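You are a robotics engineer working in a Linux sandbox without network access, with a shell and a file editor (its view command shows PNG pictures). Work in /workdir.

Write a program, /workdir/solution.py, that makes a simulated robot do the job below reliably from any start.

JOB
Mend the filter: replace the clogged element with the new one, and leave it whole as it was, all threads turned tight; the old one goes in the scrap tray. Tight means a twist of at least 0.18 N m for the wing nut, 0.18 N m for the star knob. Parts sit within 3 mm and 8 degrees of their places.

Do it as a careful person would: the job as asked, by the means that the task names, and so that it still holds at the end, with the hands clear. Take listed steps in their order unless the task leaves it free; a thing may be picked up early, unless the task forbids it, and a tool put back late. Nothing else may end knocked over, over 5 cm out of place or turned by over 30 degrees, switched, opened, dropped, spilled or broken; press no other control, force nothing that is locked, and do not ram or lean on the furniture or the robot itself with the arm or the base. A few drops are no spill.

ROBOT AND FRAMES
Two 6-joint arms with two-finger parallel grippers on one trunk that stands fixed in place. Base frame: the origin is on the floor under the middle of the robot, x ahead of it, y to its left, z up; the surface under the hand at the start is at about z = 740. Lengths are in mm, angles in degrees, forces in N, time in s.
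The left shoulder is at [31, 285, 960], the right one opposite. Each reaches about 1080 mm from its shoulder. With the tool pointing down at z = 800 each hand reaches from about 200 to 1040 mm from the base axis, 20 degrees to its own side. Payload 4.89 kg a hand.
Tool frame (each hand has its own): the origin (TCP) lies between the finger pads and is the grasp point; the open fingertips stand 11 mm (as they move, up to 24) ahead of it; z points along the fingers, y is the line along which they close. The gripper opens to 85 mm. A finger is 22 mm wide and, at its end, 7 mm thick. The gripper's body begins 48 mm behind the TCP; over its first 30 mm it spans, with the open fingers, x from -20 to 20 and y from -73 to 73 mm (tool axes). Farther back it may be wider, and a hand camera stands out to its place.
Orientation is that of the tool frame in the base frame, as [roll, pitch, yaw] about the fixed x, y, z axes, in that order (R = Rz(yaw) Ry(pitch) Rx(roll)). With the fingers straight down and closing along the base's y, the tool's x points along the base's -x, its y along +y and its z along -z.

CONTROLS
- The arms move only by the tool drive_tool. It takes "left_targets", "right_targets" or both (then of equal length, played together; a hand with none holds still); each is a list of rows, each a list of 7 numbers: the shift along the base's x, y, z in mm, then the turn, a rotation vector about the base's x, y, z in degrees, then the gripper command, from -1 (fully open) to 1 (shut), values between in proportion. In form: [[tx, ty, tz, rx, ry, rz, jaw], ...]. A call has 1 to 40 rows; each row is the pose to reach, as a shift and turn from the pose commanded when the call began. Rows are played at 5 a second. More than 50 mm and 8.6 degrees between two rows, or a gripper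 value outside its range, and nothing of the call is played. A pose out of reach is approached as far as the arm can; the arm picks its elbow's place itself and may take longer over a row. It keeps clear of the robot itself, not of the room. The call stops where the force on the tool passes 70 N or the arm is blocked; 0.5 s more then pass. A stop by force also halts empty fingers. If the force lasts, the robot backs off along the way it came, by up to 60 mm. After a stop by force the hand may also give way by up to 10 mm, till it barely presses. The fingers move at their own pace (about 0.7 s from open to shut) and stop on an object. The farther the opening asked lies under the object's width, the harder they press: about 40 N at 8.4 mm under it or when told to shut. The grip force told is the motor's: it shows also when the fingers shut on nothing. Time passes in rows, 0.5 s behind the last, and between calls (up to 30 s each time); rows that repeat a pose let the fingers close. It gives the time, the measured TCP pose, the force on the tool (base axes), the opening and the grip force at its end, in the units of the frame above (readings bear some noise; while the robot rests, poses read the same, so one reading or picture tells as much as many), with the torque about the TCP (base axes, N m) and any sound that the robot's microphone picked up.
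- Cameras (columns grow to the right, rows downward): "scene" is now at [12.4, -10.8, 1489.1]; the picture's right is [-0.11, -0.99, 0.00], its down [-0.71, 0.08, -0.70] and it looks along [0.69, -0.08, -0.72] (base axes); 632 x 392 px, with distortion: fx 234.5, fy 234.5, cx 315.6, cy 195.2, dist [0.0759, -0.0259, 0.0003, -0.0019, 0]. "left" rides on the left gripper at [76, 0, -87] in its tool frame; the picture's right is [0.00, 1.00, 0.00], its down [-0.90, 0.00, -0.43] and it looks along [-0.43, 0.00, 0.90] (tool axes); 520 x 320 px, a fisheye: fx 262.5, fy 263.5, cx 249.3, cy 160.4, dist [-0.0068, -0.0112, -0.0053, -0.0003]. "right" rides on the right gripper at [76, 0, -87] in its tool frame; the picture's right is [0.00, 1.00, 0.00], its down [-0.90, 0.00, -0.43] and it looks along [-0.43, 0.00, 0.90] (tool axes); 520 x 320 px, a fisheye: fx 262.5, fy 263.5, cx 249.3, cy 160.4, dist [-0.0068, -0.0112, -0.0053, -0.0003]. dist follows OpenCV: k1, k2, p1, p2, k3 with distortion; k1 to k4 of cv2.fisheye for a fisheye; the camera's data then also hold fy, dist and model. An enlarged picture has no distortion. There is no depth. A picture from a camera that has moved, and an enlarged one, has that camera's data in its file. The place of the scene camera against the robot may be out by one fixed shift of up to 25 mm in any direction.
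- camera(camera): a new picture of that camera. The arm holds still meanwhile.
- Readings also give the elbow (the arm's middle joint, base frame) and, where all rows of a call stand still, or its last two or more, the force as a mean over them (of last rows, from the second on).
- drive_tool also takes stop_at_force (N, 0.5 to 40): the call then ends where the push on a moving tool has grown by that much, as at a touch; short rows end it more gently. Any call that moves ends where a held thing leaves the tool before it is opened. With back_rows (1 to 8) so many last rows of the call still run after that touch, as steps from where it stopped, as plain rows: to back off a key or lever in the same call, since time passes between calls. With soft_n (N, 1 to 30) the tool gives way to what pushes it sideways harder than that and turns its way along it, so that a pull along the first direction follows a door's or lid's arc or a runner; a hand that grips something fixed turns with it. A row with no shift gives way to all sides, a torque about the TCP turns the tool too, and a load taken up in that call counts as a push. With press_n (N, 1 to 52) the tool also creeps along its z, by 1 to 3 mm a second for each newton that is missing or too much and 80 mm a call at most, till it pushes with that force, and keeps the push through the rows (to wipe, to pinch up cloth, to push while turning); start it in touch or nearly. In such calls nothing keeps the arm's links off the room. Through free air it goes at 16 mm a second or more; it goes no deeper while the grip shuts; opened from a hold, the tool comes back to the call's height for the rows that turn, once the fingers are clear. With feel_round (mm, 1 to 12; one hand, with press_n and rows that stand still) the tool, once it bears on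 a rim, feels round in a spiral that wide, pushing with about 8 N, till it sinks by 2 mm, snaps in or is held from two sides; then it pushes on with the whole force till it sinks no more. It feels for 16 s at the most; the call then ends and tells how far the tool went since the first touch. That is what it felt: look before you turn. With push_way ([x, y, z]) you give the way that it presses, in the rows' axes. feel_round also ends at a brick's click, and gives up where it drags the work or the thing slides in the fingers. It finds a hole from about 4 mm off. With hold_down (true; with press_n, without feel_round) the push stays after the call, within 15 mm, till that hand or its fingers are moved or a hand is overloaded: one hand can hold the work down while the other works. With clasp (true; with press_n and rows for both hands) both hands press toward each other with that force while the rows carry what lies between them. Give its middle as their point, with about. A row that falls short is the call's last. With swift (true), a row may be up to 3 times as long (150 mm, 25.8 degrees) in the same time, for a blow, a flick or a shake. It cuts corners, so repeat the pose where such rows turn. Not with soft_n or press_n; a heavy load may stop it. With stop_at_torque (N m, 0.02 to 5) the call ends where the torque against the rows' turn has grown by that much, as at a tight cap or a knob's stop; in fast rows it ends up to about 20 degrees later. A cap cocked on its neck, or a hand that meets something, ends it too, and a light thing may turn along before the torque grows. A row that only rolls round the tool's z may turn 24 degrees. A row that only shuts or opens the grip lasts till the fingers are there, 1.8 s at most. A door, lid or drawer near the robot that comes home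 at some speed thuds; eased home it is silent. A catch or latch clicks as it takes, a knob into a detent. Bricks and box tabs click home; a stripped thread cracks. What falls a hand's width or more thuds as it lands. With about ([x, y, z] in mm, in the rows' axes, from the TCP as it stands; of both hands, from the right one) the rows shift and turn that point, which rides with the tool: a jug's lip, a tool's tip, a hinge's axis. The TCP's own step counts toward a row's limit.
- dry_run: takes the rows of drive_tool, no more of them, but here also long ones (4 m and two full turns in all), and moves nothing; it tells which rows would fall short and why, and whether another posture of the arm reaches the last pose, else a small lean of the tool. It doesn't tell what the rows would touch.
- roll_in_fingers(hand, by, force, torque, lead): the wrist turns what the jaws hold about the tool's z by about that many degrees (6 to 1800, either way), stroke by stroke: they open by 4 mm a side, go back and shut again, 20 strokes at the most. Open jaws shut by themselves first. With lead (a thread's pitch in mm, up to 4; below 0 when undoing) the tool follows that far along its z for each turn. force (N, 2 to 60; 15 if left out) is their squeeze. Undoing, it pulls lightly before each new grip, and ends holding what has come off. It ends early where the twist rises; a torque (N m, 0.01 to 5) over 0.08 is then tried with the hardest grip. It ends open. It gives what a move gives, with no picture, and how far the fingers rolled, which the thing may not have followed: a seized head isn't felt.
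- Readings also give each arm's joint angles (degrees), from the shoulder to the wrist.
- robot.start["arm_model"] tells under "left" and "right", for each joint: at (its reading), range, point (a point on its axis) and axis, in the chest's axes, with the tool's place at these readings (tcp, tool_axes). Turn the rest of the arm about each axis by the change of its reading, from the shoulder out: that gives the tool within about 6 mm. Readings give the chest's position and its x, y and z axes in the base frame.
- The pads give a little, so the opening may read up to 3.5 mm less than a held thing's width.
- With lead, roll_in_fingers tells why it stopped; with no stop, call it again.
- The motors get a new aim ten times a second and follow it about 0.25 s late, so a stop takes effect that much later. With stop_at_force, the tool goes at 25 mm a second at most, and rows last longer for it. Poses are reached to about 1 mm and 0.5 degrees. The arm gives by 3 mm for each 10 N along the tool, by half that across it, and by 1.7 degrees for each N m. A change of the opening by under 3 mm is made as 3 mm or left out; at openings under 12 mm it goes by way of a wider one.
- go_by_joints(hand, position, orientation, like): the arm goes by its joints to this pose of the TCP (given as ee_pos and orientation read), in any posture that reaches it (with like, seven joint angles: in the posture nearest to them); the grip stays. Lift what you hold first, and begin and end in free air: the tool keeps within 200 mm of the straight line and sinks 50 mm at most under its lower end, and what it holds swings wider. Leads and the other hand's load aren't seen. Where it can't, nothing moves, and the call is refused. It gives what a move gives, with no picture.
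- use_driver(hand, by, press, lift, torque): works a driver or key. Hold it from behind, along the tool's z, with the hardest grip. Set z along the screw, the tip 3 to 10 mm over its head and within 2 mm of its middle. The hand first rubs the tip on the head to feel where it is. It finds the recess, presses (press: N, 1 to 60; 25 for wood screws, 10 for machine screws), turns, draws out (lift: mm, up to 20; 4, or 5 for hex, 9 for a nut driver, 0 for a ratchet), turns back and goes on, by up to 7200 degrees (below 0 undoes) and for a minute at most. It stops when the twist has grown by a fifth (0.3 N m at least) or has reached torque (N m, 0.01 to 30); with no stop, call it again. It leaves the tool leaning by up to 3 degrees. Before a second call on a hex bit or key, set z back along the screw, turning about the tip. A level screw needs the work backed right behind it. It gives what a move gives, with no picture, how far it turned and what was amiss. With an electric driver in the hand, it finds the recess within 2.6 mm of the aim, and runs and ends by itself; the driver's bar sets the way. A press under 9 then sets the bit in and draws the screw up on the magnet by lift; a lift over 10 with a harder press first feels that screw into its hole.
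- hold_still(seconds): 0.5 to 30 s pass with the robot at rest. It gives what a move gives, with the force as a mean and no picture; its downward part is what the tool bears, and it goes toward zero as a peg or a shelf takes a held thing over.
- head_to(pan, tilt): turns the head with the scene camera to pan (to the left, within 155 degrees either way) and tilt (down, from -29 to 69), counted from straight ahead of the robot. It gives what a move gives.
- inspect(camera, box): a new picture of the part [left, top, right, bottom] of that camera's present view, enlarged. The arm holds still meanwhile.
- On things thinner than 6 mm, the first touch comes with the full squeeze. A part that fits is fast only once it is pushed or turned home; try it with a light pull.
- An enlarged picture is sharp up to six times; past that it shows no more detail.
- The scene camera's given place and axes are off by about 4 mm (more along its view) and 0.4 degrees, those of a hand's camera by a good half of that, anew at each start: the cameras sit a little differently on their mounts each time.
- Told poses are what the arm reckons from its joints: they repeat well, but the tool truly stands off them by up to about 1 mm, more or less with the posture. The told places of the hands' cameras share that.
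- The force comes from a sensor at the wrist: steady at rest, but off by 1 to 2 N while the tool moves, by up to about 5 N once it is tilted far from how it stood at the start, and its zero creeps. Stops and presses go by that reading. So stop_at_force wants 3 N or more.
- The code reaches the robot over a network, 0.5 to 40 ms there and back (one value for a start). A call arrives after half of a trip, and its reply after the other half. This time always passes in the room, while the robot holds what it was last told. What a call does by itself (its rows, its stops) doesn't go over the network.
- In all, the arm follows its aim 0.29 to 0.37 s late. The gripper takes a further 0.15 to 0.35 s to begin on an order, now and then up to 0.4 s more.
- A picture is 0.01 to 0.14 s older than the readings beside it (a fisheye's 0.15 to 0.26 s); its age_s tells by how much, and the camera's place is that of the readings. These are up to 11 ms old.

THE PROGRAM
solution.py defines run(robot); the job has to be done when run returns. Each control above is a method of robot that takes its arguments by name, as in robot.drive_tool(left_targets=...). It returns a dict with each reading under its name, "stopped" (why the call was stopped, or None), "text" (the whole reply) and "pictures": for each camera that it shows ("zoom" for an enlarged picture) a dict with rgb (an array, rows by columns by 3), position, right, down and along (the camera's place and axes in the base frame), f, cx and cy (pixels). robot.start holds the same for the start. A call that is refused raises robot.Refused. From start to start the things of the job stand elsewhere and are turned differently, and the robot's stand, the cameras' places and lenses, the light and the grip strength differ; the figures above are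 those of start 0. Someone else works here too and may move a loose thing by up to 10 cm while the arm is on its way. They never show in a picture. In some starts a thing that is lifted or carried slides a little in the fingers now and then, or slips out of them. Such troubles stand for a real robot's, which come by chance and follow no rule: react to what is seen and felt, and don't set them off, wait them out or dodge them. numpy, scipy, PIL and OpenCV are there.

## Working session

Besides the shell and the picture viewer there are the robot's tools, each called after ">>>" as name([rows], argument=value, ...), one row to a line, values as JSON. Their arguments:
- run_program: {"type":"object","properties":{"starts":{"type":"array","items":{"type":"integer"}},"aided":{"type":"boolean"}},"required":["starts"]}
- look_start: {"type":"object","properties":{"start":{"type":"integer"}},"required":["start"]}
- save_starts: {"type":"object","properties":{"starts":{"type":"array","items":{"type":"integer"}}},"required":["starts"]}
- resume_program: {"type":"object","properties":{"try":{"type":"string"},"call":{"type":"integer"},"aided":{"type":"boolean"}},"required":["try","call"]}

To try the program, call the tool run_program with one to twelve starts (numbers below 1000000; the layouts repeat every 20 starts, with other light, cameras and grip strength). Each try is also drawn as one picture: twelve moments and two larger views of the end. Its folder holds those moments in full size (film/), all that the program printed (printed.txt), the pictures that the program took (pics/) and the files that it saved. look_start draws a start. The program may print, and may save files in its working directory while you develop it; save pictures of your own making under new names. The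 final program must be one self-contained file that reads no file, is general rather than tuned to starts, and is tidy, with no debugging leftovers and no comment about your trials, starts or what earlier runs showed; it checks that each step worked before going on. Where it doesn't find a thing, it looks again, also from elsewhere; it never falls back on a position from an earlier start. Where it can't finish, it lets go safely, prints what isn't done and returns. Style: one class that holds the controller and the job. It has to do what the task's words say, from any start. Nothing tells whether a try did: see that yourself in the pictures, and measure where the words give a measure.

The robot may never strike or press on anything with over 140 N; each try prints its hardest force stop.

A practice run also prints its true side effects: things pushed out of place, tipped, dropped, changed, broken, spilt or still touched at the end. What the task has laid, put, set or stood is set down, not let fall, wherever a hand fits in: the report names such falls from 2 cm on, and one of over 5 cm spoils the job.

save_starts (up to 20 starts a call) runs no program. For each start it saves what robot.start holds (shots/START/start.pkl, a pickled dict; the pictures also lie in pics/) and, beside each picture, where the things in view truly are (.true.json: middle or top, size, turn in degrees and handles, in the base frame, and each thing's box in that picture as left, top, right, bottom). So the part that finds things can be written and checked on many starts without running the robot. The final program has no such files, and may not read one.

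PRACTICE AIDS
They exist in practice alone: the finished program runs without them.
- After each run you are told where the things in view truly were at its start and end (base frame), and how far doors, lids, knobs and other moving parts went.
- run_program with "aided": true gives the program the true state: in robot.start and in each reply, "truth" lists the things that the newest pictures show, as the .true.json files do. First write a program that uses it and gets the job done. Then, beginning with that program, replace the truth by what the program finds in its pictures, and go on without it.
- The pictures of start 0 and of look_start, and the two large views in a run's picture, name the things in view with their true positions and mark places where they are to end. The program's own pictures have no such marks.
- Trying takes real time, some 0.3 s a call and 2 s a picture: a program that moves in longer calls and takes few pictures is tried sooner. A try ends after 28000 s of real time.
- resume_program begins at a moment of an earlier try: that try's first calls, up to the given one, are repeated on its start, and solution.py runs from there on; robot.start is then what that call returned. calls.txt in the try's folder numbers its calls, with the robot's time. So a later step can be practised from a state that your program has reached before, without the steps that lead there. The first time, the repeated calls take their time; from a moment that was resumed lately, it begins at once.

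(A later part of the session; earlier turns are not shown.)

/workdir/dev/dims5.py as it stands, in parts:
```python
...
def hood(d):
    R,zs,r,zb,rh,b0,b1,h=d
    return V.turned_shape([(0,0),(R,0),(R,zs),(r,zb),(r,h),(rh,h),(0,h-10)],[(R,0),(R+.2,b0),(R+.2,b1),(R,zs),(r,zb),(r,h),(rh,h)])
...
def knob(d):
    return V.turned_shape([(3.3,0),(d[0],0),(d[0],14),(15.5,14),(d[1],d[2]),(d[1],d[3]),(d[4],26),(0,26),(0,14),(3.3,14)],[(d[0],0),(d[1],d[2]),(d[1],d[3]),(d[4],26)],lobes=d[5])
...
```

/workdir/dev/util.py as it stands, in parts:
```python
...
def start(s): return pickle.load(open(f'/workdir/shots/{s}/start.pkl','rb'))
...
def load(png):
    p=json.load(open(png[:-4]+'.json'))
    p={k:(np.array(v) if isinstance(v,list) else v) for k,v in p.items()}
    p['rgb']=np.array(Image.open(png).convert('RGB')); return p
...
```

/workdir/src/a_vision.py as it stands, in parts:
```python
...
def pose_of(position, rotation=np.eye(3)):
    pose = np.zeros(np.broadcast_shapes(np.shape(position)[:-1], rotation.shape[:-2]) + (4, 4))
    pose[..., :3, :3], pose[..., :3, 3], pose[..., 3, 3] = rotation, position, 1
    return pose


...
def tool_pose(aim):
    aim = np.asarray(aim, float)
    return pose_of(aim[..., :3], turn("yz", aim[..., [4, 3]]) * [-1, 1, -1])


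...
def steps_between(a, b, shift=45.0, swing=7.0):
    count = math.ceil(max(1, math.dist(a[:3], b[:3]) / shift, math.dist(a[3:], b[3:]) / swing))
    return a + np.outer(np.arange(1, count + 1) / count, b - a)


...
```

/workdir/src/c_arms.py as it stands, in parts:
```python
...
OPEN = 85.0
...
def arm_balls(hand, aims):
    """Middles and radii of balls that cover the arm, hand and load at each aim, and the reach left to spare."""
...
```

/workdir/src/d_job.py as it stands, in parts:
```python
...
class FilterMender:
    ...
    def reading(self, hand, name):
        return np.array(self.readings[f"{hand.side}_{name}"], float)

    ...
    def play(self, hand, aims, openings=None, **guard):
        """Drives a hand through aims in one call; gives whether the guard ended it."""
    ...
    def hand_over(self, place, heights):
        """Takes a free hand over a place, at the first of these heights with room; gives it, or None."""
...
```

```bash
cd /workdir && cat src/a_vision.py src/b_things.py
```

```text
"""Mend the filter: take it apart, scrap the clogged element, fit the new one and screw it together.

Lengths are in mm and angles in degrees. A pose is a 4 x 4 matrix in the base frame; a part's origin is
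the middle of its foot. An aim is a tool pose as (x, y, z, yaw, lean): at yaw and lean 0 the fingers
point down with the camera on the robot's side, and a lean tips the hand's body away from its camera.
"""

import contextlib
import itertools
import math
from types import SimpleNamespace

import cv2
import numpy as np
from scipy.optimize import least_squares
from scipy.spatial import cKDTree
from scipy.spatial.transform import Rotation

UP = np.array([0.0, 0.0, 1.0])
TIP = 24.0  # the fingertips, ahead of the TCP


# ---------------------------------------------------------------- poses

def turn(axes, degrees):
    return Rotation.from_euler(axes, degrees, degrees=True).as_matrix()


def pose_of(position, rotation=np.eye(3)):
    pose = np.zeros(np.broadcast_shapes(np.shape(position)[:-1], rotation.shape[:-2]) + (4, 4))
    pose[..., :3, :3], pose[..., :3, 3], pose[..., 3, 3] = rotation, position, 1
    return pose


def placed(pose, points):
    """Points of a thing's own frame, for one pose of it or for each of many."""
    origin = pose[:3, 3] if pose.ndim == 2 else pose[:, None, :3, 3]
    return points @ np.swapaxes(pose[..., :3, :3], -1, -2) + origin


def tool_pose(aim):
    aim = np.asarray(aim, float)
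    return pose_of(aim[..., :3], turn("yz", aim[..., [4, 3]]) * [-1, 1, -1])


def aim_with(aim, z=None, yaw=None):
    return np.array([aim[0], aim[1], aim[2] if z is None else z, aim[3] if yaw is None else yaw, aim[4]])


def steps_between(a, b, shift=45.0, swing=7.0):
    count = math.ceil(max(1, math.dist(a[:3], b[:3]) / shift, math.dist(a[3:], b[3:]) / swing))
    return a + np.outer(np.arange(1, count + 1) / count, b - a)


def wrap(angle, period=360):
    return (angle + period / 2) % period - period / 2


def heading(pose):
    return math.degrees(math.atan2(-pose[0, 1], pose[1, 1]))


def tilt_of(pose):
    return math.degrees(math.acos(np.clip(pose[2, 2], -1, 1)))


def apart(a, b):
    return math.dist(a[:2], b[:2])


def ring(radius, z, count):
    angle = np.linspace(0, 2 * np.pi, count, endpoint=False)
    return np.stack([radius * np.cos(angle), radius * np.sin(angle), np.full(count, float(z))], -1)


def grid(centre, reach, step):
    offsets = np.arange(-reach, reach + 1e-6, step)
    return np.stack(np.meshgrid(offsets, offsets, [0.0], indexing="ij"), -1)[:, :, 0] + centre


# ---------------------------------------------------------------- shapes

def edges_along(corners, spacing):
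    """Pairs of close points along a line of straight edges: a point, and which way the edge runs."""
    pairs = []
    for a, b in zip(np.array(corners[:-1], float), np.array(corners[1:], float)):
        length = np.linalg.norm(b - a)
        count = max(1, round(length / spacing))
        points = a + np.outer((np.arange(count) + 0.5) / count, b - a)
        pairs.append(np.stack([points, points + 0.2 * (b - a) / length], 1))
    return np.concatenate(pairs)


def rectangle(x0, x1, y, z):
    return [(x0, -y, z), (x1, -y, z), (x1, y, z), (x0, y, z), (x0, -y, z)]


def lobe_depth(points, lobes):
    """How far a star's six lobes stand out from its mean radius at these points."""
    x, y, z = np.moveaxis(points, -1, 0)
    return lobes * np.cos(6 * np.arctan2(y, x)) * (np.hypot(x, y) > 11)


def section_image(corners):
    """A shape's section, drawn a little thin at ten pixels to the millimetre."""
    image = cv2.fillPoly(np.zeros((1300, 500), np.uint8), [np.int32(np.array(corners) * 10 + 5)], 1)
    return cv2.erode(image, np.ones((3, 3), np.uint8))


def turned_shape(profile, rims, lobes=0.0, wing=None):
    """A part turned from a profile of (radius, height), with the rims on it that show as edges."""
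    radius, height = np.max(profile + (wing or []), 0) + [lobes, 0]
    edges = []
    for r, z in rims:
        points = ring(r, z, round(8 * math.sqrt(r) * (1.5 if lobes else 1)))
        pairs = np.stack([points, points @ turn("z", 1).T], 1)
        edges.append(pairs + pairs * [1, 1, 0] * lobe_depth(pairs, lobes)[..., None] / r)
    for side in (-1, 1) if wing else ():
        edges += [edges_along([(side * r, y, z) for r, z in wing], 2.5) for y in (-2, 2)]
        edges += [edges_along([(side * r, -2, z), (side * r, 2, z)], 2) for r, z in wing[1:-1]]
    walls = [(a, b) for a, b in zip(profile, profile[1:]) if b[1] - a[1] > 5 and not (lobes and a[0] > 11)]
    skin = edges_along([(r, 0, z) for r, z in profile + (wing or [])], 12)[:, 0]
    cloud = np.concatenate([ring(r + lobes, z, 3 + int(r / 2)) for r, _, z in skin])
    return SimpleNamespace(edges=np.concatenate(edges), walls=walls, lobes=lobes, radius=radius, height=height,
                           body=section_image(profile), wing=section_image(wing) if wing else None,
                           middle=UP * height / 2, size=math.hypot(radius, height / 2), cloud=cloud)


def flat_shape(lines, faces, spacing):
    """A thing given by lines of straight edges, and by faces as (corner, side, other side)."""
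    cloud = np.concatenate([[np.add(corner, np.multiply(a, u) + np.multiply(b, v))
                             for u in np.linspace(0, 1, 2 + int(np.linalg.norm(a) / 14))
                             for v in np.linspace(0, 1, 2 + int(np.linalg.norm(b) / 14))]
                            for corner, a, b in faces])
    radius, height = np.hypot(cloud[:, 0], cloud[:, 1]).max(), cloud[:, 2].max()
    return SimpleNamespace(edges=np.concatenate([edges_along(line, spacing) for line in lines]), body=None,
                           radius=radius, height=height, middle=UP * height / 2,
                           size=math.hypot(radius, height / 2), cloud=cloud)


def inside(shape, points):
    def within(section, r):
        return section[np.clip(points[..., 2] * 10 + 5.5, 0, 1299).astype(int),
                       np.clip(r * 10 + 5.5, 0, 499).astype(int)] > 0

    solid = within(shape.body, np.hypot(points[..., 0], points[..., 1]) - lobe_depth(points, shape.lobes))
    if shape.wing is not None:
        solid |= within(shape.wing, abs(points[..., 0])) & (abs(points[..., 1]) < 1.85)
    return solid


def outline(shape, eye):
    """The edges and the sides of a shape that are seen from a point in its own frame."""
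    if shape.body is None:
        return shape.edges
    edges = [shape.edges]
    for (r0, z0), (r1, z1) in shape.walls:
        cosine = (r0 + (r1 - r0) / (z1 - z0) * (eye[2] - z0)) / max(math.hypot(*eye[:2]), 1e-6)
        for side in (-1, 1) if abs(cosine) < 1 else ():
            way = turn("z", math.degrees(math.atan2(eye[1], eye[0]) + side * math.acos(cosine)))[:, 0]
            edges.append(edges_along([way * r0 + UP * z0, way * r1 + UP * z1], 3 + r0 / 8))
    edges = np.concatenate(edges)
    rays = eye - edges[:, 0]
    rays /= np.linalg.norm(rays, axis=1, keepdims=True)
    steps = np.geomspace(0.8, 2 * shape.size, 50)
    return edges[~inside(shape, edges[:, :1] + steps[:, None] * rays[:, None]).any(1)]


# ---------------------------------------------------------------- pictures

def project(pic, points):
    """Pixels of base-frame points; far outside the picture for points behind the camera."""
    axes = np.array([pic["right"], pic["down"], pic["along"]], np.float32)
    x, y, z = np.moveaxis((points - pic["position"]).astype(np.float32) @ axes.T, -1, 0)
    r = np.maximum(np.hypot(x, y), 1e-6)
    k = [float(v) for v in pic.get("dist", [])]
    if pic.get("model") == "fisheye":
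        angle = np.arctan2(r, z)
        a2 = np.minimum(angle * angle, 1.5)
        gain = angle * (1 + a2 * (k[0] + a2 * (k[1] + a2 * (k[2] + a2 * k[3])))) / r
    else:
        gain = 1 / np.maximum(z, 1e-3 * r)
        if k:
            r2 = np.minimum((r * gain) ** 2, 3.0)
            gain = gain * (1 + r2 * (k[0] + r2 * k[1]))
    return np.stack([pic["cx"] + pic["f"] * gain * x, pic["cy"] + pic.get("fy", pic["f"]) * gain * y], -1)


def moved(pic, change):
    """A picture whose camera's place is changed by a rigid motion."""
    axes = {name: change[:3, :3] @ pic[name] for name in ("right", "down", "along")}
    return dict(pic, position=placed(change, pic["position"]), **axes)


def sample(image, pixels):
    """Bilinear values of an image at pixels of any shape; zero outside."""
    flat = np.clip(pixels.reshape(-1, 2), -9, 9999).astype(np.float32)
    count = len(flat)
    values = cv2.remap(image, np.resize(flat, (-(-count // 512), 512, 2)), None, cv2.INTER_LINEAR)
    return values.reshape((-1,) + image.shape[2:])[:count].reshape(pixels.shape[:-1] + image.shape[2:])


def in_view(pic, points):
    """Whether points lie in the picture and clear of the fingers of the hand that took it."""
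    pixels = project(pic, points)
    seen = ((pixels > 2) & (pixels < np.array(pic["rgb"].shape[1::-1]) - 3)).all(-1)
    if "tool" in pic:
        to_tool = np.linalg.inv(pic["tool"])
        eye = placed(to_tool, pic["position"])
        rays = placed(to_tool, points) - eye
        length = np.linalg.norm(rays, axis=-1, keepdims=True)
        steps = np.arange(60, 180, 3.0)
        x, y, z = np.moveaxis(eye + (rays / length)[..., None, :] * steps[:, None], -1, 0)
        depth = abs(y) - pic["opening"] / 2
        finger = (abs(x) < np.where(z < -18, 20, 12)) & (z < TIP) & (depth < 10 + TIP - z)
        seen &= ~(finger & ((depth > 0.3) | (z < -45)) & (steps < length - 1)).any(-1)
    return seen


def edge_strength(pic, blur, pixels, normals):
    """How much more the picture changes along the normals than square to them."""
    if ("edges", blur) not in pic:
        level = cv2.GaussianBlur(np.sqrt(pic["rgb"].astype(np.float32) / 255 + 0.02), (0, 0), blur)
        gx = cv2.Sobel(level, cv2.CV_32F, 1, 0, scale=blur / 8)
        gy = cv2.Sobel(level, cv2.CV_32F, 0, 1, scale=blur / 8)
        pic["edges", blur] = np.dstack([(gx * gx).mean(2), (gx * gy).mean(2), (gy * gy).mean(2)])
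    xx, xy, yy = np.moveaxis(sample(pic["edges", blur], pixels), -1, 0)
    nx, ny = normals[..., 0], normals[..., 1]
    normal = xx * nx * nx + 2 * xy * nx * ny + yy * ny * ny
    return np.sqrt(np.maximum(normal - 3 * (xx + yy - normal), 0))


def across(pic, edges):
    """Pixels of edge points, and the edges' unit normals in the picture."""
    pixels = project(pic, edges)
    along = pixels[..., 1, :] - pixels[..., 0, :]
    along /= np.maximum(np.hypot(along[..., :1], along[..., 1:]), 1e-9)
    return pixels[..., 0, :], along[..., ::-1] * np.float32([-1, 1])


def edge_score(pic, blur, edges):
    """From 0 to 1: how well the picture shows these edges."""
    strength = edge_strength(pic, blur, *across(pic, edges))
    return (strength / (strength + 0.012)).mean(-1)


def nearest_edges(pic, pixels, normals, reach):
    """How far along each normal the next edge of the picture lies, and how clear it is."""
    offsets = np.arange(-reach, reach + 0.1, 0.5)
    strength = edge_strength(pic, 1.2, pixels[:, None] + offsets[:, None] * normals[:, None], normals[:, None])
    before, here, after = strength[:, :-2], strength[:, 1:-1], strength[:, 2:]
    clear = here / (here + 0.012) * (here >= before) * (here > after) * np.exp(-(offsets[1:-1] / reach) ** 2)
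    peak = offsets[1:-1] + np.clip(0.25 * (before - after) / np.minimum(before - 2 * here + after, -1e-9), -0.3, 0.3)
    best = np.arange(len(pixels)), clear.argmax(1)
    return peak[best], clear[best]


def seen_edges(pic, shape, pose):
    edges = outline(shape, placed(np.linalg.inv(pose), pic["position"]))
    return edges[in_view(pic, placed(pose, edges[:, 0]))]


def nudged(shape, pose, axes, change):
    """Poses shifted along the axes, and turned about them through the shape's middle."""
    middle = placed(pose, shape.middle)
    rotation = Rotation.from_rotvec(change[..., 3:] @ axes.T, degrees=True).as_matrix()
    return pose_of(middle + change[..., :3] @ axes.T + rotation @ (pose[:3, 3] - middle), rotation @ pose[:3, :3])


def rough_fit(pic, shape, guess, spread, axes):
    """Breeds poses round a guess in ever sharper views; gives the best with its score."""
    edges = seen_edges(pic, shape, guess)
    if len(edges) < 20:
        return guess, 0.0
    points = edges[np.linspace(0, len(edges) - 1, min(len(edges), 110)).astype(int)].reshape(-1, 3)
    size = pic["f"] * shape.size / np.linalg.norm(placed(guess, shape.middle) - pic["position"])
    rng = np.random.default_rng(0)
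    crowd = rng.uniform(-1, 1, (1500, 6)) * spread * np.sqrt(rng.random((1500, 1)))
    for blur in np.repeat(np.maximum(1.2, np.round(size / np.array([18, 30, 50, 90]))), 2):
        poses = nudged(shape, guess, axes, crowd)
        scores = edge_score(pic, blur, placed(poses, points).reshape(len(crowd), -1, 2, 3))
        order = np.argsort(-scores)[:30]
        a, b, c = crowd[order][rng.integers(30, size=(3, 400))]
        brood = a + 0.5 * (b - c) + rng.normal(size=a.shape) * spread * blur / size
        crowd = np.vstack([crowd[order], np.clip(brood, -1.3 * spread, 1.3 * spread)])
    return poses[order[0]], scores[order[0]]


def fine_fit(pic, shape, pose, spread, axes):
    """Draws a shape's edges onto the nearest ones of the picture; gives the pose and its score."""
    free = np.eye(6)[spread > 0]
    for reach in (5, 4, 3, 2):
        edges = seen_edges(pic, shape, pose)
        if len(edges) < 20:
            return pose, 0.0
        pixels, normals = across(pic, placed(pose, edges))
        offsets, clear = nearest_edges(pic, pixels, normals, reach)
        slopes = np.stack([((project(pic, placed(nudged(shape, pose, axes, 0.1 * way), edges[:, 0])) - pixels)
                            * normals).sum(1) / 0.1 for way in free], 1)
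        change = np.zeros(len(free))
        for _ in range(5):
            weights = clear ** 2 / (1 + ((slopes @ change - offsets) / (reach / 4)) ** 2)
            change = np.linalg.solve((slopes.T * weights) @ slopes + np.diag(2 / (free @ spread) ** 2),
                                     (slopes.T * weights) @ offsets)
        pose = nudged(shape, pose, axes, change @ free)
    pixels, normals = across(pic, placed(pose, edges))
    strength = edge_strength(pic, 1.2, pixels, normals)
    rarity = 1 / (3 + ((normals @ normals.T) ** 8).sum(1))  # so that one straight rim doesn't pass for a whole part
    return pose, np.average(strength / (strength + 0.012), weights=rarity)


def fit(pic, shape, guesses, spread, axes=np.eye(3)):
    """The best pose of a shape near any of the guesses, and its score from 0 to 1.

    spread says how far it may be from them: three shifts along the axes and three turns about them.
    """
    spread = np.array(spread, float)
    rough = sorted((rough_fit(pic, shape, guess, spread, axes) for guess in guesses), key=lambda r: -r[1])
    return max((fine_fit(pic, shape, pose, spread, axes) for pose, _ in rough[:3]), key=lambda r: r[1])


# ---------------------------------------------------------------- the things

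STUD = 179.0  # the stud's tip, over the bench
TRAY_FLOOR = 4.0

KNOB = turned_shape(
    [(3.3, 0), (9, 0), (9, 14), (15.5, 14), (16.46, 15.1), (16.46, 24.1), (14.73, 26), (0, 26), (0, 14), (3.3, 14)],
    [(3.3, 0), (9, 0), (16.46, 15.1), (16.46, 24.1), (14.73, 26)], lobes=1.92)
HOOD = turned_shape(
    [(0, 0), (44.8, 0), (44.8, 100), (16.9, 110), (16.9, 126), (0, 126)],
    [(44.8, 0), (45, 80), (45, 88), (44.8, 100), (16.9, 110), (16.9, 126), (3.55, 126)])
NUT = turned_shape(
    [(4.3, 0), (7.95, 0), (7.95, 10.6), (7.55, 11), (5.2, 11), (4.3, 10.1)],
    [(4.3, 0), (7.95, 0), (7.95, 10.6), (7.55, 11), (5.2, 11), (4.3, 10.1)],
    wing=[(7.9, 2.1), (16.9, 8.1), (19.4, 16), (16.9, 20), (11.9, 19), (6.4, 11)])
PLATE = turned_shape(
    [(4.7, 0), (16.5, 0), (16.5, 5), (27.8, 5), (27.8, 8.3), (10.85, 8.3), (10.85, 20.4), (4.7, 20.4)],
    [(4.7, 0), (16.5, 0), (27.8, 5), (27.8, 8.3), (10.85, 8.3), (10.85, 20.4), (4.7, 20.4)])
ELEMENT = turned_shape(
    [(17.3, 0), (28.85, 0), (28.85, 63), (27.85, 64), (18.3, 64), (17.3, 63)],
    [(17.3, 0), (28.85, 1), (28.85, 57.3), (28.85, 63), (27.85, 64), (18.3, 64), (17.3, 63), (17.3, 58)])
DISH = turned_shape(
    [(0, 30), (50, 30), (50, 44), (4, 44), (4, STUD), (0, STUD)], [(50, 44)])
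BASE = flat_shape(  # with its label on one side and the nozzle on the other
    [rectangle(-65, 65, 65, 5), rectangle(-62, -50, 34, 5)],
    [((-65, -65, 5), (130, 0, 0), (0, 130, 0)), ((50, -18, 38), (30, 0, 0), (0, 36, 0)),
     ((80, -18, 10), (0, 36, 0), (0, 0, 28))]
    + [((x, y, 11), (8, 0, 0), (0, 8, 0)) for x in (-59, 51) for y in (-59, 51)], 4)
TRAY = flat_shape(
    [rectangle(-75, 75, 60, 30), rectangle(-71, 71, 56, 30)],
    [((-75, -60, 30), (150, 0, 0), (0, 120, 0))], 6)
LEAFLET = flat_shape(
    [[(-210, -96, 0), (-210, 54, 265), (210, 54, 265), (210, -96, 0),
      (-210, -96, 0), (-210, 96, 0), (210, 96, 0), (210, -96, 0)]],
    [((-210, -96, 0), (420, 0, 0), (0, 150, 265)), ((-210, 96, 0), (420, 0, 0), (0, -42, 200))]
    + [((x, -96, 0), (0, 192, 0), (0, 0, 40)) for x in (-210, 210)], 45)


def new_thing(name, shape, marks=(), period=0):
    """marks: its patches of colour as (tint, height, radius). period: the turn after which it looks the same."""
    return SimpleNamespace(name=name, shape=shape, marks=marks, period=period, pose=None, lost=False, missed_at=[])


def new_part(name, shape, marks, seat, grip, width, opening, pinch, falls, leans=(0,), period=0, pitch=0, travel=0):
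    """A thing that is handled.

    seat: its foot over the bench when fitted. grip: the TCP over its foot. travel: its thread's length.
    falls: the ways it may lie, as (spin, tilt). pinch: where it is held then, as (height, opening).
    """
    part = new_thing(name, shape, marks, period)
    grips = [np.linalg.inv(tool_pose([lean / 3, 0, grip, 0, lean])) for lean in leans]
    vars(part).update(seat=seat, grips=grips, width=width, opening=opening, pinch=pinch, falls=falls,
                      pitch=pitch, travel=travel, stroke=period and 330 // period * period)
    return part


def lowest(shape, poses):
    return placed(poses, shape.edges[:, 0])[..., 2].min(-1)


def is_fallen(part):
    return tilt_of(part.pose) > 30


# ---------------------------------------------------------------- searching

def ramp(value, low, high):
    return np.clip((value - low) / (high - low), 0, 1).astype(np.float32)


def tints(pic):
    """Maps from 0 to 1 of the colours that the things have, with the colour cast taken out."""
    if "tints" not in pic:
        rgb = pic["rgb"].astype(np.float32) / 255
        top, low = rgb.max(2), rgb.min(2)
        grey = (top - low < 0.25 * top) & (top > 0.15) & (top < 0.97)
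        if grey.mean() > 0.02:
            cast = np.median(rgb[grey] / rgb[grey].mean(1, keepdims=True), 0)
            rgb = np.where(low[..., None] > 0.95, rgb, rgb / cast).astype(np.float32)
        hue, saturation, value = cv2.split(cv2.cvtColor(rgb, cv2.COLOR_RGB2HSV))
        hue = wrap(hue)
        vivid = ramp(saturation, 0.15, 0.33) * ramp(value, 0.1, 0.2)
        pic["tints"] = {
            "red": vivid * ramp(hue, -22, -12) * ramp(hue, 12, 7),
            "orange": vivid * ramp(hue, 6, 11) * ramp(hue, 40, 31),
            "yellow": vivid * ramp(hue, 26, 34) * ramp(hue, 72, 62),
            "dark": ramp(value / np.percentile(value, 75), 0.75, 0.5),
        }
    return pic["tints"]


def sightings(pic, thing, centre, reach):
    """Places round a centre where a picture seems to show a thing standing, the likeliest first."""
    step = 4
    places = grid(centre, reach, step)
    likeness = 1.0
    for tint, z, radius in thing.marks:
        patch = sample(tints(pic)[tint], project(pic, places + UP * z))
        near, far = (cv2.GaussianBlur(patch, (0, 0), scale * radius / step) for scale in (0.5, 1.5))
        likeness = likeness * np.maximum(near - far, 0)
    if not thing.marks:
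        blur = max(2, round(3 * pic["f"] / (pic["position"][2] - centre[2])))
        likeness = np.array([edge_score(pic, blur, row[:, None, None] + thing.shape.edges[::4]) for row in places])
    peaks = (likeness == cv2.dilate(likeness, np.ones((13, 13)))) & (likeness > 0.1 ** max(len(thing.marks), 1))
    return places[peaks][np.argsort(-likeness[peaks])]


def standing_poses(thing, place):
    """Upright poses of a thing on a place, turned every way that makes it look different."""
    return [pose_of(place, turn("z", yaw)) for yaw in range(0, thing.period or 1, 30)]


def lying_poses(part, place):
    """The poses in which a part may lie with its middle over a place."""
    shape = part.shape
    rotations = [turn("zyz", [*fall, yaw]) for fall in part.falls for yaw in range(0, 360, 30)]
    return [pose_of(place - rotation @ shape.middle * [1, 1, 0] - UP * lowest(shape, pose_of(0 * UP, rotation)),
                    rotation) for rotation in rotations]


def best_stance(shape, pics, centre, reach, step, yaws):
    """The upright pose round a centre at which these pictures best show a flat-faced shape, and its score."""
    places = grid(centre, reach, step).astype(np.float32)
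    scores = np.zeros((len(yaws),) + places.shape[:2], np.float32)
    for (i, yaw), pic in itertools.product(enumerate(yaws), pics):
        score = edge_score(pic, 2.0, places[:, :, None, None] + np.float32(shape.edges @ turn("z", yaw).T))
        scores[i] += score if "tool" in pic else cv2.dilate(score, np.ones((2 * round(15 / step) + 1,) * 2))
    i, j, k = np.unravel_index(scores.argmax(), scores.shape)
    return pose_of(places[j, k], turn("z", yaws[i])), scores.max() / len(pics)
```

```bash
cd /workdir && cat dev/harness.py dev/build.py dev/x_upset.py dev/sumry.py dev/ed.py dev/lib.py; ls runs | tail -50
```

```text
# ======================= practice logging =======================
import pickle, base64, zlib, traceback, time as _time
np.set_printoptions(precision=2, suppress=True, linewidth=200)
RESUME = None
EXTRA = None
DROPS = None
class Proxy:
    def __init__(s, r, n=0): s._r=r; s.n=n; s.truth={}; s.t=0; s.start=r.start; s.Refused=r.Refused; s._see(r.start)
    def _see(s, rep):
        s.t=rep.get('time_s', s.t)
        for t in rep.get('truth') or []: s.truth[t['name']]=dict(t, at=s.n)
    def __getattr__(s, name):
        f=getattr(s._r, name)
        def call(**k):
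            s.n+=1; rep=f(**k); s._see(rep)
            extra=[l for l in rep['text'].split('\n') if not l.startswith(('left','right','chest','head pan','time_s','stopped','truth','stops so far','hardest press'))]
            if name=='drive_tool' and extra: P('   NOTE', str(extra)[:200])
            if rep.get('stopped') and 'asked' not in rep['stopped']: P('   STOP', rep['stopped'][:150])
            return rep
        return call
PX=None; FITS=[]
def P(*a): print(f'[{PX.n} {PX.t:.0f}]', *a)
_fit=fit; LAST=[]
def fit(pic, shape, guesses, spread, axes=np.eye(3)):
    r=_fit(pic, shape, guesses, spread, axes); LAST.append(round(float(r[1]),2))
    FITS.append(dict(call=PX.n, shape=[k for k,v in globals().items() if v is shape][0], guesses=guesses, spread=spread, axes=axes, pose=r[0], score=r[1],
                     pic={k:v for k,v in pic.items() if isinstance(k,str) and k not in('rgb','tints')}, truth=dict(PX.truth)))
    return r
NAMES={'hood':'filter hood','filter':'filter hood','scrap tray':'scrap'}
def err(thing, pose):
    t=PX.truth.get(NAMES.get(thing.name, thing.name))
    if t is None or pose is None: return ''
    if 'centre' not in t: return f"err {pose[:2,3]-t['top'][:2]}"
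    return f"err {placed(pose, UP*t['size'][2]/2)-t['centre']} tilt {t['tilt']}" + (f" dyaw {wrap(heading(pose)-t['yaw'],thing.period):.0f}" if thing.period else '') + ('' if t['at']==PX.n else ' (old)')
class Dev(FilterMender):
    def st(s, h): return f"z {s.reading(h,'ee_pos')[2]} yaw {h.aim[3]:.0f} F {s.reading(h,'force')} Tz {s.reading(h,'wrist_torque')[2]} w {s.reading(h,'width')} g {s.reading(h,'grasp_force')}"
    def match(s, hand, thing, place, *a):
        LAST.clear(); pose=FilterMender.match(s, hand, thing, place, *a)
        P('  match', hand.side[0], thing.name, LAST, 'NONE '+str(place) if pose is None else f'{pose[:3,3]} {heading(pose):.0f} t{tilt_of(pose):.0f}', err(thing, pose)); return pose
    def check_grip(s, hand):
        LAST.clear(); g0=hand.grip; part=hand.load
        try: FilterMender.check_grip(s, hand)
        finally:
            g=hand.grip
            P('  grip', part.name, LAST, max(LAST+[0])>SEEN, 'moved', g[:3,3]-g0[:3,3], f'tilt {tilt_of(s.tool(hand)@g):.1f} foot', (s.tool(hand)@g)[:3,3], err(part, s.tool(hand)@g))
    def touch_down(s, hand, z, beyond):
        r=FilterMender.touch_down(s, hand, z, beyond); P('  touch', r, f'{hand.aim[2]-z:+.1f}', s.st(hand)); return r
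    def grasp(s, hand, part, grip):
        r=FilterMender.grasp(s, hand, part, grip); P('  grasp', hand.side[0], part.name, hand.aim, s.st(hand)); return r
    def is_caught(s, hand, z, zero):
        r=FilterMender.is_caught(s, hand, z, zero); s.trace.append(f"{(s.reading(hand,'force')-zero)[2]:.0f}N/{np.hypot(*(s.reading(hand,'force')-zero)[:2]):.0f}"); return r
    def play(s, hand, aims, openings=None, **guard):
        if DROPS and hand.load and openings is None and getattr(s,'drops',0)<DROPS[1] and len(aims)>4:
            if not hasattr(s,'rng'): s.rng=np.random.default_rng(int(abs(s.reading(s.hands[0],'force')).sum()*1e3+s.axis[0]*1e3+DROPS[2]))
            k=s.rng.geometric(DROPS[0]/(4 if guard else 1))
            if k<len(aims)-3 and not (guard and k>len(aims)-12):
                s.drops=getattr(s,'drops',0)+1
                FilterMender.play(s, hand, list(aims[:k+3]), [0]*k+[min(85,hand.width+7)]*3, **guard)
                P('  DROP', hand.load.name, (s.tool(hand)@hand.grip)[:3,3]-s.axis); hand.opening=0; FilterMender.play(s, hand, [hand.aim]*5)
                raise RuntimeError('injected drop')
        y=hand.aim[3]; r=FilterMender.play(s, hand, aims, openings, **guard)
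        if getattr(s,'screwing',0) and hand.aim[3]<y-1: s.trace.append(f"{'*' if r else ''}{y-hand.aim[3]:.0f}d:{s.reading(hand,'wrist_torque')[2]:.2f}")
        return r
    def unscrew(s, *a):
        s.trace=[]
        try: FilterMender.unscrew(s, *a)
        finally: P('  unscrew', ' '.join(s.trace))
    def screw(s, *a):
        s.trace=[]; s.screwing=1
        try: FilterMender.screw(s, *a)
        finally: s.screwing=0; P('  screw', ' '.join(s.trace), s.st(a[0]))
    def best_pinch(s, part):
        r=FilterMender.best_pinch(s, part); P('  best pinch', part.name, f'tilt {tilt_of(part.pose):.0f} at {s.place_of(part)-s.axis}', r and (r[0].side, r[1])); return r
    def lift(s, hand, part, grip):
        if part.lost: P('  pinched', s.st(hand))
        FilterMender.lift(s, hand, part, grip)
    def let_go(s, hand, pose, opening):
        if hand.load.lost: P('  laid', hand.load.name, f'tilt {tilt_of(pose):.0f} low {lowest(hand.load.shape,pose)-s.axis[2]:.1f}', hand.aim, s.st(hand))
        FilterMender.let_go(s, hand, pose, opening)
    def make_room(s, part):
        P('  MAKE ROOM', part.name); FilterMender.make_room(s, part)
    def lower(s, hand, z, step, force=5):
        if force>5: P('  FIRM', f'{hand.aim[2]-z:.1f}')
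        return FilterMender.lower(s, hand, z, step, force)
    def survey(s):
        FilterMender.survey(s); L=s.leaflet.pose
        P('  main', s.main.side, 'leaflet', None if L is None else (L[:2,3], round(heading(L))))
    def calibrate(s):
        FilterMender.calibrate(s); m=s.main.mount; e=s.main.lens['position']
        P('  axis', s.axis, 'base', round(heading(s.base.pose)), 'mount', placed(m,e)-e, Rotation.from_matrix(m[:3,:3]).as_rotvec(degrees=True))
    def persist(s, action, *args):
        s.count=getattr(s,'count',-1)+1
        if RESUME and s.count<s.skip: return True
        d={k:v for k,v in vars(s).items() if k not in('robot','views','fresh','readings')}
        shapes={id(v):k for k,v in globals().items() if isinstance(v,SimpleNamespace)}
        import copy; 
        things=[dict(vars(t),shape=None) for t in s.things]
        hands=[dict(vars(h),load=None,lens=dict(h.lens,rgb=h.lens['rgb'].shape)) for h in s.hands]
        pickle.dump(dict(things=things,hands=hands,axis=s.axis,main=s.main and s.main.side,skip=s.count,call=PX.n),open(f'state_{PX.n}.pkl','wb'))
        P('STEP', action.__name__, *[a.name for a in args])
        try: return FilterMender.persist(s, action, *args)
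        finally: pickle.dump(FITS, open('fits.pkl','wb'))
def run(robot):
    global PX
    if RESUME:
        d=pickle.loads(zlib.decompress(base64.b64decode(RESUME))); PX=Proxy(robot,d['call'])
        hands=[SimpleNamespace(**h) for h in d['hands']]
        for h in hands: h.lens['rgb']=np.zeros(h.lens['rgb'],np.uint8)
        it=iter(hands); globals()['new_hand']=lambda *a: next(it)
        PX.start=dict(robot.hold_still(seconds=0.5),pictures={'scene':{}}); PX.n+=1
        m=Dev(PX); m.skip=d['skip']; m.axis=d['axis']; m.main=next((h for h in hands if h.side==d['main']),None)
        for h in hands: h.sent=m.tool(h); h.aim=aim_of(h,h.sent); h.hover=0; h.width=0
        for t in m.things:
            v=next((v for v in d['things'] if v['name']==t.name),None) or next(v for v in d['things'] if v['name']=='housing')
            t.pose,t.lost=v['pose'],v['lost']
    else:
        PX=Proxy(robot); m=Dev(PX)
    if EXTRA: EXTRA(m)
    else: m.run()
    P('END')
import sys,glob,zlib,base64
"""build.py clean | dev [state.pkl|-] [extra.py]"""
s=''.join(open(f).read() for f in sorted(glob.glob('/workdir/src/*.py')))
if sys.argv[1]!='clean':
    h=open('/workdir/dev/harness.py').read()
    if len(sys.argv)>2 and sys.argv[2]!='-': h=h.replace('RESUME = None','RESUME = %r'%base64.b64encode(zlib.compress(open(sys.argv[2],'rb').read())).decode())
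    if len(sys.argv)>3: h+=open(sys.argv[3]).read()
    s+=h
compile(s,'solution.py','exec'); open('/workdir/solution.py','w').write(s); print(len(s.split('\n')),'lines')
class Stop(Exception): pass
def EXTRA(m):
    m.upset=True
    for h in m.hands: h.opening=0 if m.reading(h,'width')<10 else min(85,m.reading(h,'width'))
    p=m.persist
    def once(*a):
        r=p(*a)
        if m.count>=m.skip: P('RESULT',r); raise Stop
        return r
    m.persist=once
    try: m.run()
    except Stop: pass
import sys,glob,re
args=[a for a in sys.argv[1:] if a!='-v']; V='-v' in sys.argv
for d in sorted(sum([glob.glob('/workdir/runs/%s*'%a+('' if '_' in a else '_*'))if '_' not in a else ['/workdir/runs/'+a] for a in args],[]),key=lambda d:(d.split('_start')[0],int(d.split('start')[-1]))):
    L=open(d+'/printed.txt').read().split('\n')
    g=lambda p:[m.group(1) for l in L for m in [re.search(p,l)] if m]
    res=[l for l in L if l.startswith(('not done','The filter is')) or 'RESULT' in l]
    print('==',d.split('/')[-1],g(r'main (\w+)'),'base',g(r'base (-?\d+)'),'NONE x',sum('NONE' in l for l in L),[r[:50] for r in res],L[-2][:40] if len(L)>2 else L)
    last=None
    for l in L:
        m=re.search(r'moved \[\s*(\S+)\s+(\S+)\s+([^\s\]]+)\s*\]',l)
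        big=m and max(abs(float(v)) for v in m.groups())>5
        if (big or any(k in l for k in('trouble','FIRM','DROP','ROOM','best pinch','False','Traceback','Error')+(('laid','pinched','NONE') if V else ()))) and l!=last: print('   ',re.sub(r'\s+',' ',l)[:130]); last=l
def sub(f,a,b,n=1):
    f='/workdir/src/'+f if '/' not in f else f
    s=open(f).read(); assert s.count(a)>=1,(f,a); assert n==0 or s.count(a)==1,('many',a); open(f,'w').write(s.replace(a,b))
def cut(f,a,b,new):
    f='/workdir/src/'+f if '/' not in f else f
    s=open(f).read(); i=s.index(a); j=s.index(b,i) if b else len(s); open(f,'w').write(s[:i]+new+s[j:])
A,B,C,D='a_vision.py','b_things.py','c_arms.py','d_job.py'
import sys,glob,time; sys.path.insert(0,'/workdir/dev')
from util import *
def module(files=None):
    G={'__name__':'sol'}
    files=files or sorted(f for f in glob.glob('/workdir/src/*.py'))
    exec(compile(''.join(open(f).read() for f in files),'sol','exec'),G)
    from types import SimpleNamespace
    return SimpleNamespace(**G),G
np.set_printoptions(precision=2,suppress=True,linewidth=170)
009_start6
009_start7
009_start8
009_start9
010_start0
011_start0
012_start0
013_start0
014_start0
015_start0
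015_start14
016_start14
017_start14
018_start0
019_start1
019_start12
019_start2
019_start3
019_start4
019_start9
020_start1
021_start4
022_start4
023_start1
024_start1
025_start1
026_start1
027_start1
028_start10
028_start11
028_start13
028_start15
028_start16
028_start17
028_start18
028_start19
028_start5
028_start6
028_start7
028_start8
029_start13
030_start13
031_start13
032_start11
033_start11
034_start17
035_start7
036_start16
037_start7
038_start16
```

```bash
cd /workdir && ls runs/038_start16 runs/038_start16/film | head -60; head -c 5000 runs/038_start16/printed.txt | cut -c1-260; echo ------; sed -n 240,262p runs/038_start16/calls.txt | cut -c1-600
```

```text
runs/038_start16:
calls.txt
film
film.png
fits.pkl
pics
printed.txt
solution.py
state_173.pkl

runs/038_start16/film:
00_592s.png
01_592s.png
02_624s.png
03_624s.png
04_658s.png
05_658s.png
06_694s.png
07_694s.png
08_734s.png
09_734s.png
10_737s.png
11_737s.png
done: find the things
done: measure the filter
done: take the star knob off
done: take the hood off
[173 596] STEP remove wing nut
[175 596]   match r star knob [0.67, 0.67] [467.84 149.55 740.55] 2 t0 err [-0.2   0.61  0.55] tilt 0 dyaw -0
[177 596]   match l hood [0.26, 0.31] NONE [683.6  -63.75 740.5 ] 
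[178 596]   match l hood [0.64, 0.65] [ 719.16 -151.91  740.85] 3 t0 err [0.06 0.58 0.85] tilt 0
[179 596]   match r new element [0.21, 0.43] NONE [659.6  220.25 740.5 ] 
[180 596]   match l new element [0.71, 0.35] [ 749.3  -324.91  740.5 ] -0 t0 err [0.3  0.09 0.5 ] tilt 0
[182 621]    NOTE ['heard: thud']
[183 621]   match r wing nut [0.16] NONE [619.6   20.25 860.5 ] 
[184 621]   match r wing nut [0.2] NONE [619.6   20.25 860.5 ] 
trouble: the wing nut is not where it was
[186 621]   match r star knob [0.17, 0.37] NONE [647.6  304.25 740.5 ] 
[187 621]   match r star knob [0.16, 0.29] NONE [739.6  304.25 740.5 ] 
[189 621]   match l star knob [0.66, 0.52] [442.55 131.   740.5 ] 58 t0 err [0.55 0.   0.5 ] tilt 0 dyaw 0
[190 621]   match r hood [0.78, 0.36] [ 718.8  -150.74  740.5 ] -0 t0 err [-0.2   1.26  0.5 ] tilt 0
[191 621]   match r new element [0.73, 0.36] [ 748.7 -322.6  740.5] -0 t0 err [-0.3  2.4  0.5] tilt 0
[192 621]   match l wing nut [0.32, 0.62] [469.94 150.01 748.64] 10 t85 err [-0.37 -0.55  1.48] tilt 90 dyaw 77
[194 673]   match r wing nut [0.2, 0.51] [470.08 151.6  748.5 ] 26 t91 err [-0.12  0.68  0.39] tilt 90 dyaw -87
[194 673]   best pinch wing nut tilt 91 at [-158.73  127.43    0.  ] ('right', array([457.2 , 146.11, 765.5 ,  23.07,  -0.  ]))
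[197 696]   pinched z 765.6 yaw 23 F [-0.1  0.8  0.4] Tz 0.02 w 38.9 g 29.8
[202 716]   laid wing nut tilt 28 low 0.0 [ 555.19 -133.53  764.4   137.11   62.  ] z 764.4 yaw 137 F [2.4 0.8 2.4] Tz -0.27 w 15.6 g 29.8
[207 722]   match l wing nut [0.71, 0.56] [ 549.68 -127.73  740.5 ] 153 t0 err [ 0.68 -0.73  0.5 ] tilt 0 dyaw 1
[208 734]    STOP stopped in row 4 (right hand): the force on the tool passed its limit at 460 N (the readings are from after the stop); the commanded pose is now the m
trouble: stopped in row 4 (right hand): the force on the tool passed its limit at 460 N (the readings are from after the stop); the commanded pose is now the measured one
[209 735]    STOP stopped in row 2 (right hand): the force on the tool passed its limit at 98 N (the readings are from after the stop); the commanded pose is now the me
trouble: stopped in row 2 (right hand): the force on the tool passed its limit at 98 N (the readings are from after the stop); the commanded pose is now the measured one
trouble: row 1 steps farther than a row can; nothing moved
trouble: row 1 steps farther than a row can; nothing moved
trouble: row 1 steps farther than a row can; nothing moved
trouble: row 1 steps farther than a row can; nothing moved
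trouble: row 1 steps farther than a row can; nothing moved
trouble: row 1 steps farther than a row can; nothing moved
[215 735] RESULT False
[215 735] END
------
240 672.7 s drive_tool
241 672.8 s inspect
242 687.2 s drive_tool
243 693.9 s drive_tool
244 696.1 s drive_tool
245 699.2 s drive_tool
246 702.5 s drive_tool
247 705.4 s drive_tool
248 711.1 s drive_tool
249 715.8 s drive_tool
250 718.2 s drive_tool
251 721.5 s drive_tool
252 721.5 s camera
253 721.7 s camera
254 721.8 s inspect
255 734.2 s drive_tool
256 735.4 s drive_tool
```

```bash
cd /workdir && cat > dev/x_dbg.py <<'EOF'
def EXTRA(m):
    h=m.main
    print(m.readings['text'][:1500])
    print('aim',h.aim)
    m.nut.pose=pose_of([549.68,-127.73,740.5]); m.hood.pose=pose_of([718.8,-150.74,740.5]); m.knob.pose=pose_of([442.55,131,740.5]); m.new.pose=pose_of([748.7,-322.6,740.5])
    h.opening=OPEN
    orig=m.move
    def mv(hand,corners):
        print('corners',hand.side,np.array(corners))
        legs = [[*steps_between(a, b), b] for a, b in zip([hand.aim, *corners], corners) if not np.allclose(a, b)]
        aims=np.concatenate(legs + [[corners[-1]]])
        poses = tool_pose(aims)
        turns = Rotation.from_matrix(poses[:, :3, :3] @ hand.sent[:3, :3].T).as_rotvec(degrees=True)
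        rows = np.column_stack([poses[:, :3, 3] - hand.sent[:3, 3], turns, -np.ones(len(aims))])
        print(rows)
        print(m.robot.dry_run(**{hand.side+'_targets':rows[:40].tolist()})['text'][:1500])
        for a in aims[:8]:
            try: m.play(hand,[a,a])
            finally:
                mid,rad,spare=arm_balls(hand,a[None])
                print(a,m.reading(hand,'ee_pos'),m.reading(hand,'joint angles'),m.reading(hand,'elbow'),'model elbow',mid[0,8],'wrist',mid[0,16],spare,m.robot.t)
    m.move=mv
    try: m.hand_over(m.nut.pose[:3,3],[174,244,314])
    except RuntimeError as e: print(e)
EOF
python3 dev/build.py dev runs/038_start16/state_173.pkl dev/x_dbg.py
```

```text
1418 lines
```

>>> resume_program(try="038_start16", call=254, aided=true)

```text
start 16: the program ran to its end; ended at 731 s after 9 calls; force stops 1, the hardest at 420 N; side effects: pressed on filter bench with the arm or base; picture: runs/039_start16/film.png
truly, at the start (base frame, mm): new element middle [749.0, -325.0, 772.0], turned -105.0 degrees; filter hood middle [620.0, 20.0, 843.0], turned -90.0 degrees; star knob middle [620.0, 20.0, 919.0], turned -90.0 degrees; scrap top [700.0, 380.0, 744.0], turned -90.0 degrees
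truly, at the end (base frame, mm): new element middle [749.0, -325.0, 772.0], turned -105.0 degrees; retaining plate middle [621.0, 21.0, 849.0], turned -4.0 degrees; filter hood middle [719.0, -152.0, 803.0], turned -90.0 degrees; wing nut middle [546.0, -123.0, 750.0], turned -44.0 degrees; star knob middle [442.0, 133.0, 753.0], turned -119.0 degrees; clogged element middle [620.0, 21.0, 812.0], turned -6.0 degrees; scrap top [700.0, 380.0, 744.0], turned -90.0 degrees; leaflet middle [914.0, -298.0, 873.0], turned -93.0 degrees
.4 ]
 [ 549.68 -127.73  914.5     0.      0.  ]
 [ 549.68 -127.73  914.5     0.      0.  ]]
[[   0.      0.     23.9    -0.1     0.09    0.     -1.  ]
 [   0.      0.     47.8    -0.1     0.09    0.     -1.  ]
 [   0.      0.     47.8    -0.1     0.09    0.     -1.  ]
 [  -0.27    0.24   47.8     1.94    2.07   -6.23   -1.  ]
 [  -0.55    0.48   47.8     4.2     3.83  -12.45   -1.  ]
 [  -0.82    0.72   47.8     6.67    5.35  -18.66   -1.  ]
 [  -1.09    0.96   47.8     9.32    6.62  -24.84   -1.  ]
 [  -1.37    1.2    47.8    12.16    7.64  -31.     -1.  ]
 [  -1.64    1.44   47.8    15.16    8.38  -37.11   -1.  ]
 [  -1.92    1.68   47.8    18.32    8.83  -43.17   -1.  ]
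 [  -2.19    1.92   47.8    21.62    8.99  -49.18   -1.  ]
 [  -2.46    2.16   47.8    25.05    8.83  -55.12   -1.  ]
 [  -2.74    2.4    47.8    28.59    8.34  -60.98   -1.  ]
 [  -3.01    2.63   47.8    32.24    7.52  -66.76   -1.  ]
 [  -3.28    2.87   47.8    35.96    6.33  -72.43   -1.  ]
 [  -3.56    3.11   47.8    39.75    4.77  -77.99   -1.  ]
 [  -3.83    3.35   47.8    43.58    2.83  -83.43   -1.  ]
 [  -4.1     3.59   47.8    47.44    0.48  -88.73   -1.  ]
 [  -4.38    3.83   47.8    51.3    -2.28  -93.86   -1.  ]
 [  -4.65    4.07   47.8    55.13   -5.48  -98.83   -1.  ]
 [  -4.93    4.31   47.8    58.92   -9.12 -103.6    -1.  ]
 [  -5.2     4.55   47.8    62.63  -13.23 -108.15   -1.  ]
 [  -5.47    4.79   47.8    66.22  -17.81 -112.47   -1.  ]
 [  -5.75    5.03   47.8    69.67  -22.88 -116.53   -1.  ]
 [  -6.02    5.27   47.8    72.94  -28.44 -120.3    -1.  ]
 [  -6.02    5.27   47.8    72.94  -28.44 -120.3    -1.  ]
 [  -6.02    5.27   47.8    72.94  -28.44 -120.3    -1.  ]]
right hand would fall short: row 1, 2, 3, 4 (row 1: the arm would meet the robot's body; short by 24.0 mm and 0.0 degrees; another posture of the arm reaches the last pose)
[182 731]    NOTE ['the right forearm leant on something, up to 749 N']
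[182 731]    STOP stopped in row 2 (right hand): the force on the tool passed its limit at 420 N (the readings are from after the stop); the commanded pose is now the m
[ 555.7  -133.    890.6   137.17   62.4 ] [ 634.6 -110.3  821. ] [  37.6   63.1    0.    90.5  177.8  172.1 -104.6] [ 356.  -184.1 1152.1] model elbow [ 248.64 -273.29 1311.3 ] wrist [ 405.21 -151.58  973.16] [207.57] 730.8
stopped in row 2 (right hand): the force on the tool passed its limit at 420 N (the readings are from after the stop); the commanded pose is now the measured one
[182 731] END
```

```bash
cd /workdir && head -c 2500 runs/039_start16/printed.txt; python3 - <<'EOF'
import pickle
d=pickle.load(open('/workdir/shots/0/start.pkl','rb'))
import numpy as np
for k,v in d['arm_model']['right'].items(): print(k,v)
EOF
```

```text
time_s: 721.7
left_ee_pos: [480.0, 449.3, 1190.4]
left_orientation: [-180.0, 0.0, -180.0]
left_force: [-0.1, 0.0, -0.5]
left_mean force: [-0.02, 0.29, -0.05]
left_wrist_torque: [0.01, -0.02, 0.0]
left_width: 85.2
left_grasp_force: 0.0
left_joint angles: [-22.5, -12.0, 0.0, 93.7, 81.7, 90.0, -22.5]
left_elbow: [-19.0, 379.8, 1375.9]
right_ee_pos: [555.7, -133.0, 866.7]
right_orientation: [-179.7, -62.4, -43.1]
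right_force: [2.3, 0.7, 2.8]
right_mean force: [2.23, 0.39, 2.69]
right_wrist_torque: [0.13, 0.43, -0.26]
right_width: 58.3
right_grasp_force: 0.1
right_joint angles: [37.9, 37.4, 0.0, 115.4, 170.0, 151.0, -109.4]
right_elbow: [259.0, -256.1, 1298.0]
chest position: [-0.1, -0.0, 959.9]
chest axes: [[1.0, 0.0, 0.0], [0.0, 1.0, 0.0], [0.0, 0.0, 1.0]]
head pan, tilt: [2.1, 46.2]
aim [ 555.7  -133.    866.7   137.17   62.4 ]
corners left [[ 480.   449.3 1190.4    0.     0. ]
 [ 480.   449.4 1190.4    0.     0. ]
 [ 480.   449.4 1190.     0.     0. ]]
[[ 0.   0.1  0.   0.   0.  -0.  -1. ]
 [ 0.   0.1  0.   0.   0.  -0.  -1. ]
 [ 0.   0.1 -0.4  0.   0.  -0.  -1. ]
 [ 0.   0.1 -0.4  0.   0.  -0.  -1. ]
 [ 0.   0.1 -0.4  0.   0.  -0.  -1. ]]
every row is in reach
[ 480.   449.4 1190.4    0.     0. ] [ 480.   449.4 1190.4] [-22.5 -12.    0.   93.7  81.7  90.  -22.5] [ -19.   379.8 1375.9] model elbow [ -21.94  386.   1375.56] wrist [ 336.23  534.81 1432.4 ] [249.72] 722.8
[ 480.   449.4 1190.4    0.     0. ] [ 480.   449.4 1190.4] [-22.5 -12.    0.   93.7  81.7  90.  -22.5] [ -19.   379.8 1375.9] model elbow [ -21.94  386.   1375.56] wrist [ 336.23  534.81 1432.4 ] [249.72] 723.9
[ 480.   449.4 1190.     0.     0. ] [ 480.   449.4 1190.4] [-22.5 -12.    0.   93.7  81.7  90.  -22.5] [ -19.   379.8 1375.9] model elbow [ -22.    385.97 1375.54] wrist [ 336.23  534.81 1432.  ] [250.06] 725.0
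[ 480.   449.4 1190.     0.     0. ] [ 480.   449.3 1190.4] [-22.5 -12.    0.   93.7  81.7  90.  -22.5] [ -19.   379.8 1375.9] model elbow [ -22.    385.97 1375.54] wrist [ 336.23  534.81 1432.  ] [250.06] 726.1
[ 480.   449.4 1190.     0.     0. ] [ 480.   449.3 1190.4] [-22.5 -12.    0.   93.7  81.7  90.  -22.5] [ -19.   379.8 1375.9] model elbow [ -22.    385.97 1375.54] wrist [ 336.23  534.81 1432.  ] [250.06] 727.3
corners right [[ 555.7  -133.    914.5   137.17   62.4 ]
 [ 549.68 -127.73  914.5     0.      0.  ]
 [ 549.68 -127.73  914.5     0.      0.  ]]
[[   0.      0.     23.9    -0.1     0.09    0.     -1.  ]
 [   0.      0.     47.8    -0.1     0.09    0.     -1.  ]at [-14.88, 0.11, 0.0, 85.5, 85.59, 89.97, -14.91]
range [[-170.0, 170.0], [-95.0, 112.0], [0.0, 0.0], [2.0, 164.0], [-66.0, 273.0], [-170.0, 170.0], [-175.0, 175.0]]
point [[60.0, -420.0, 0.0], [95.4, -286.6, 0.0], [95.4, -286.6, 0.0], [62.6, -413.5, 425.0], [440.4, -513.8, 455.0], [473.0, -391.1, 455.0], [569.6, -416.7, 354.9]]
axis [[0.0, 0.0, 1.0], [0.2568, 0.9665, 0.0], [0.0, 0.0, 0.0], [0.2568, 0.9665, 0.0], [-0.2568, -0.9665, 0.0], [-0.9665, 0.2568, 0.0004], [-0.0003, 0.0005, -1.0]]
slides [False, False, False, False, False, False, False]
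tcp [569.5, -416.6, 212.9]
tool_axes [[-1.0, -0.0006, 0.0003], [-0.0006, 1.0, 0.0005], [-0.0003, 0.0005, -1.0]]
```

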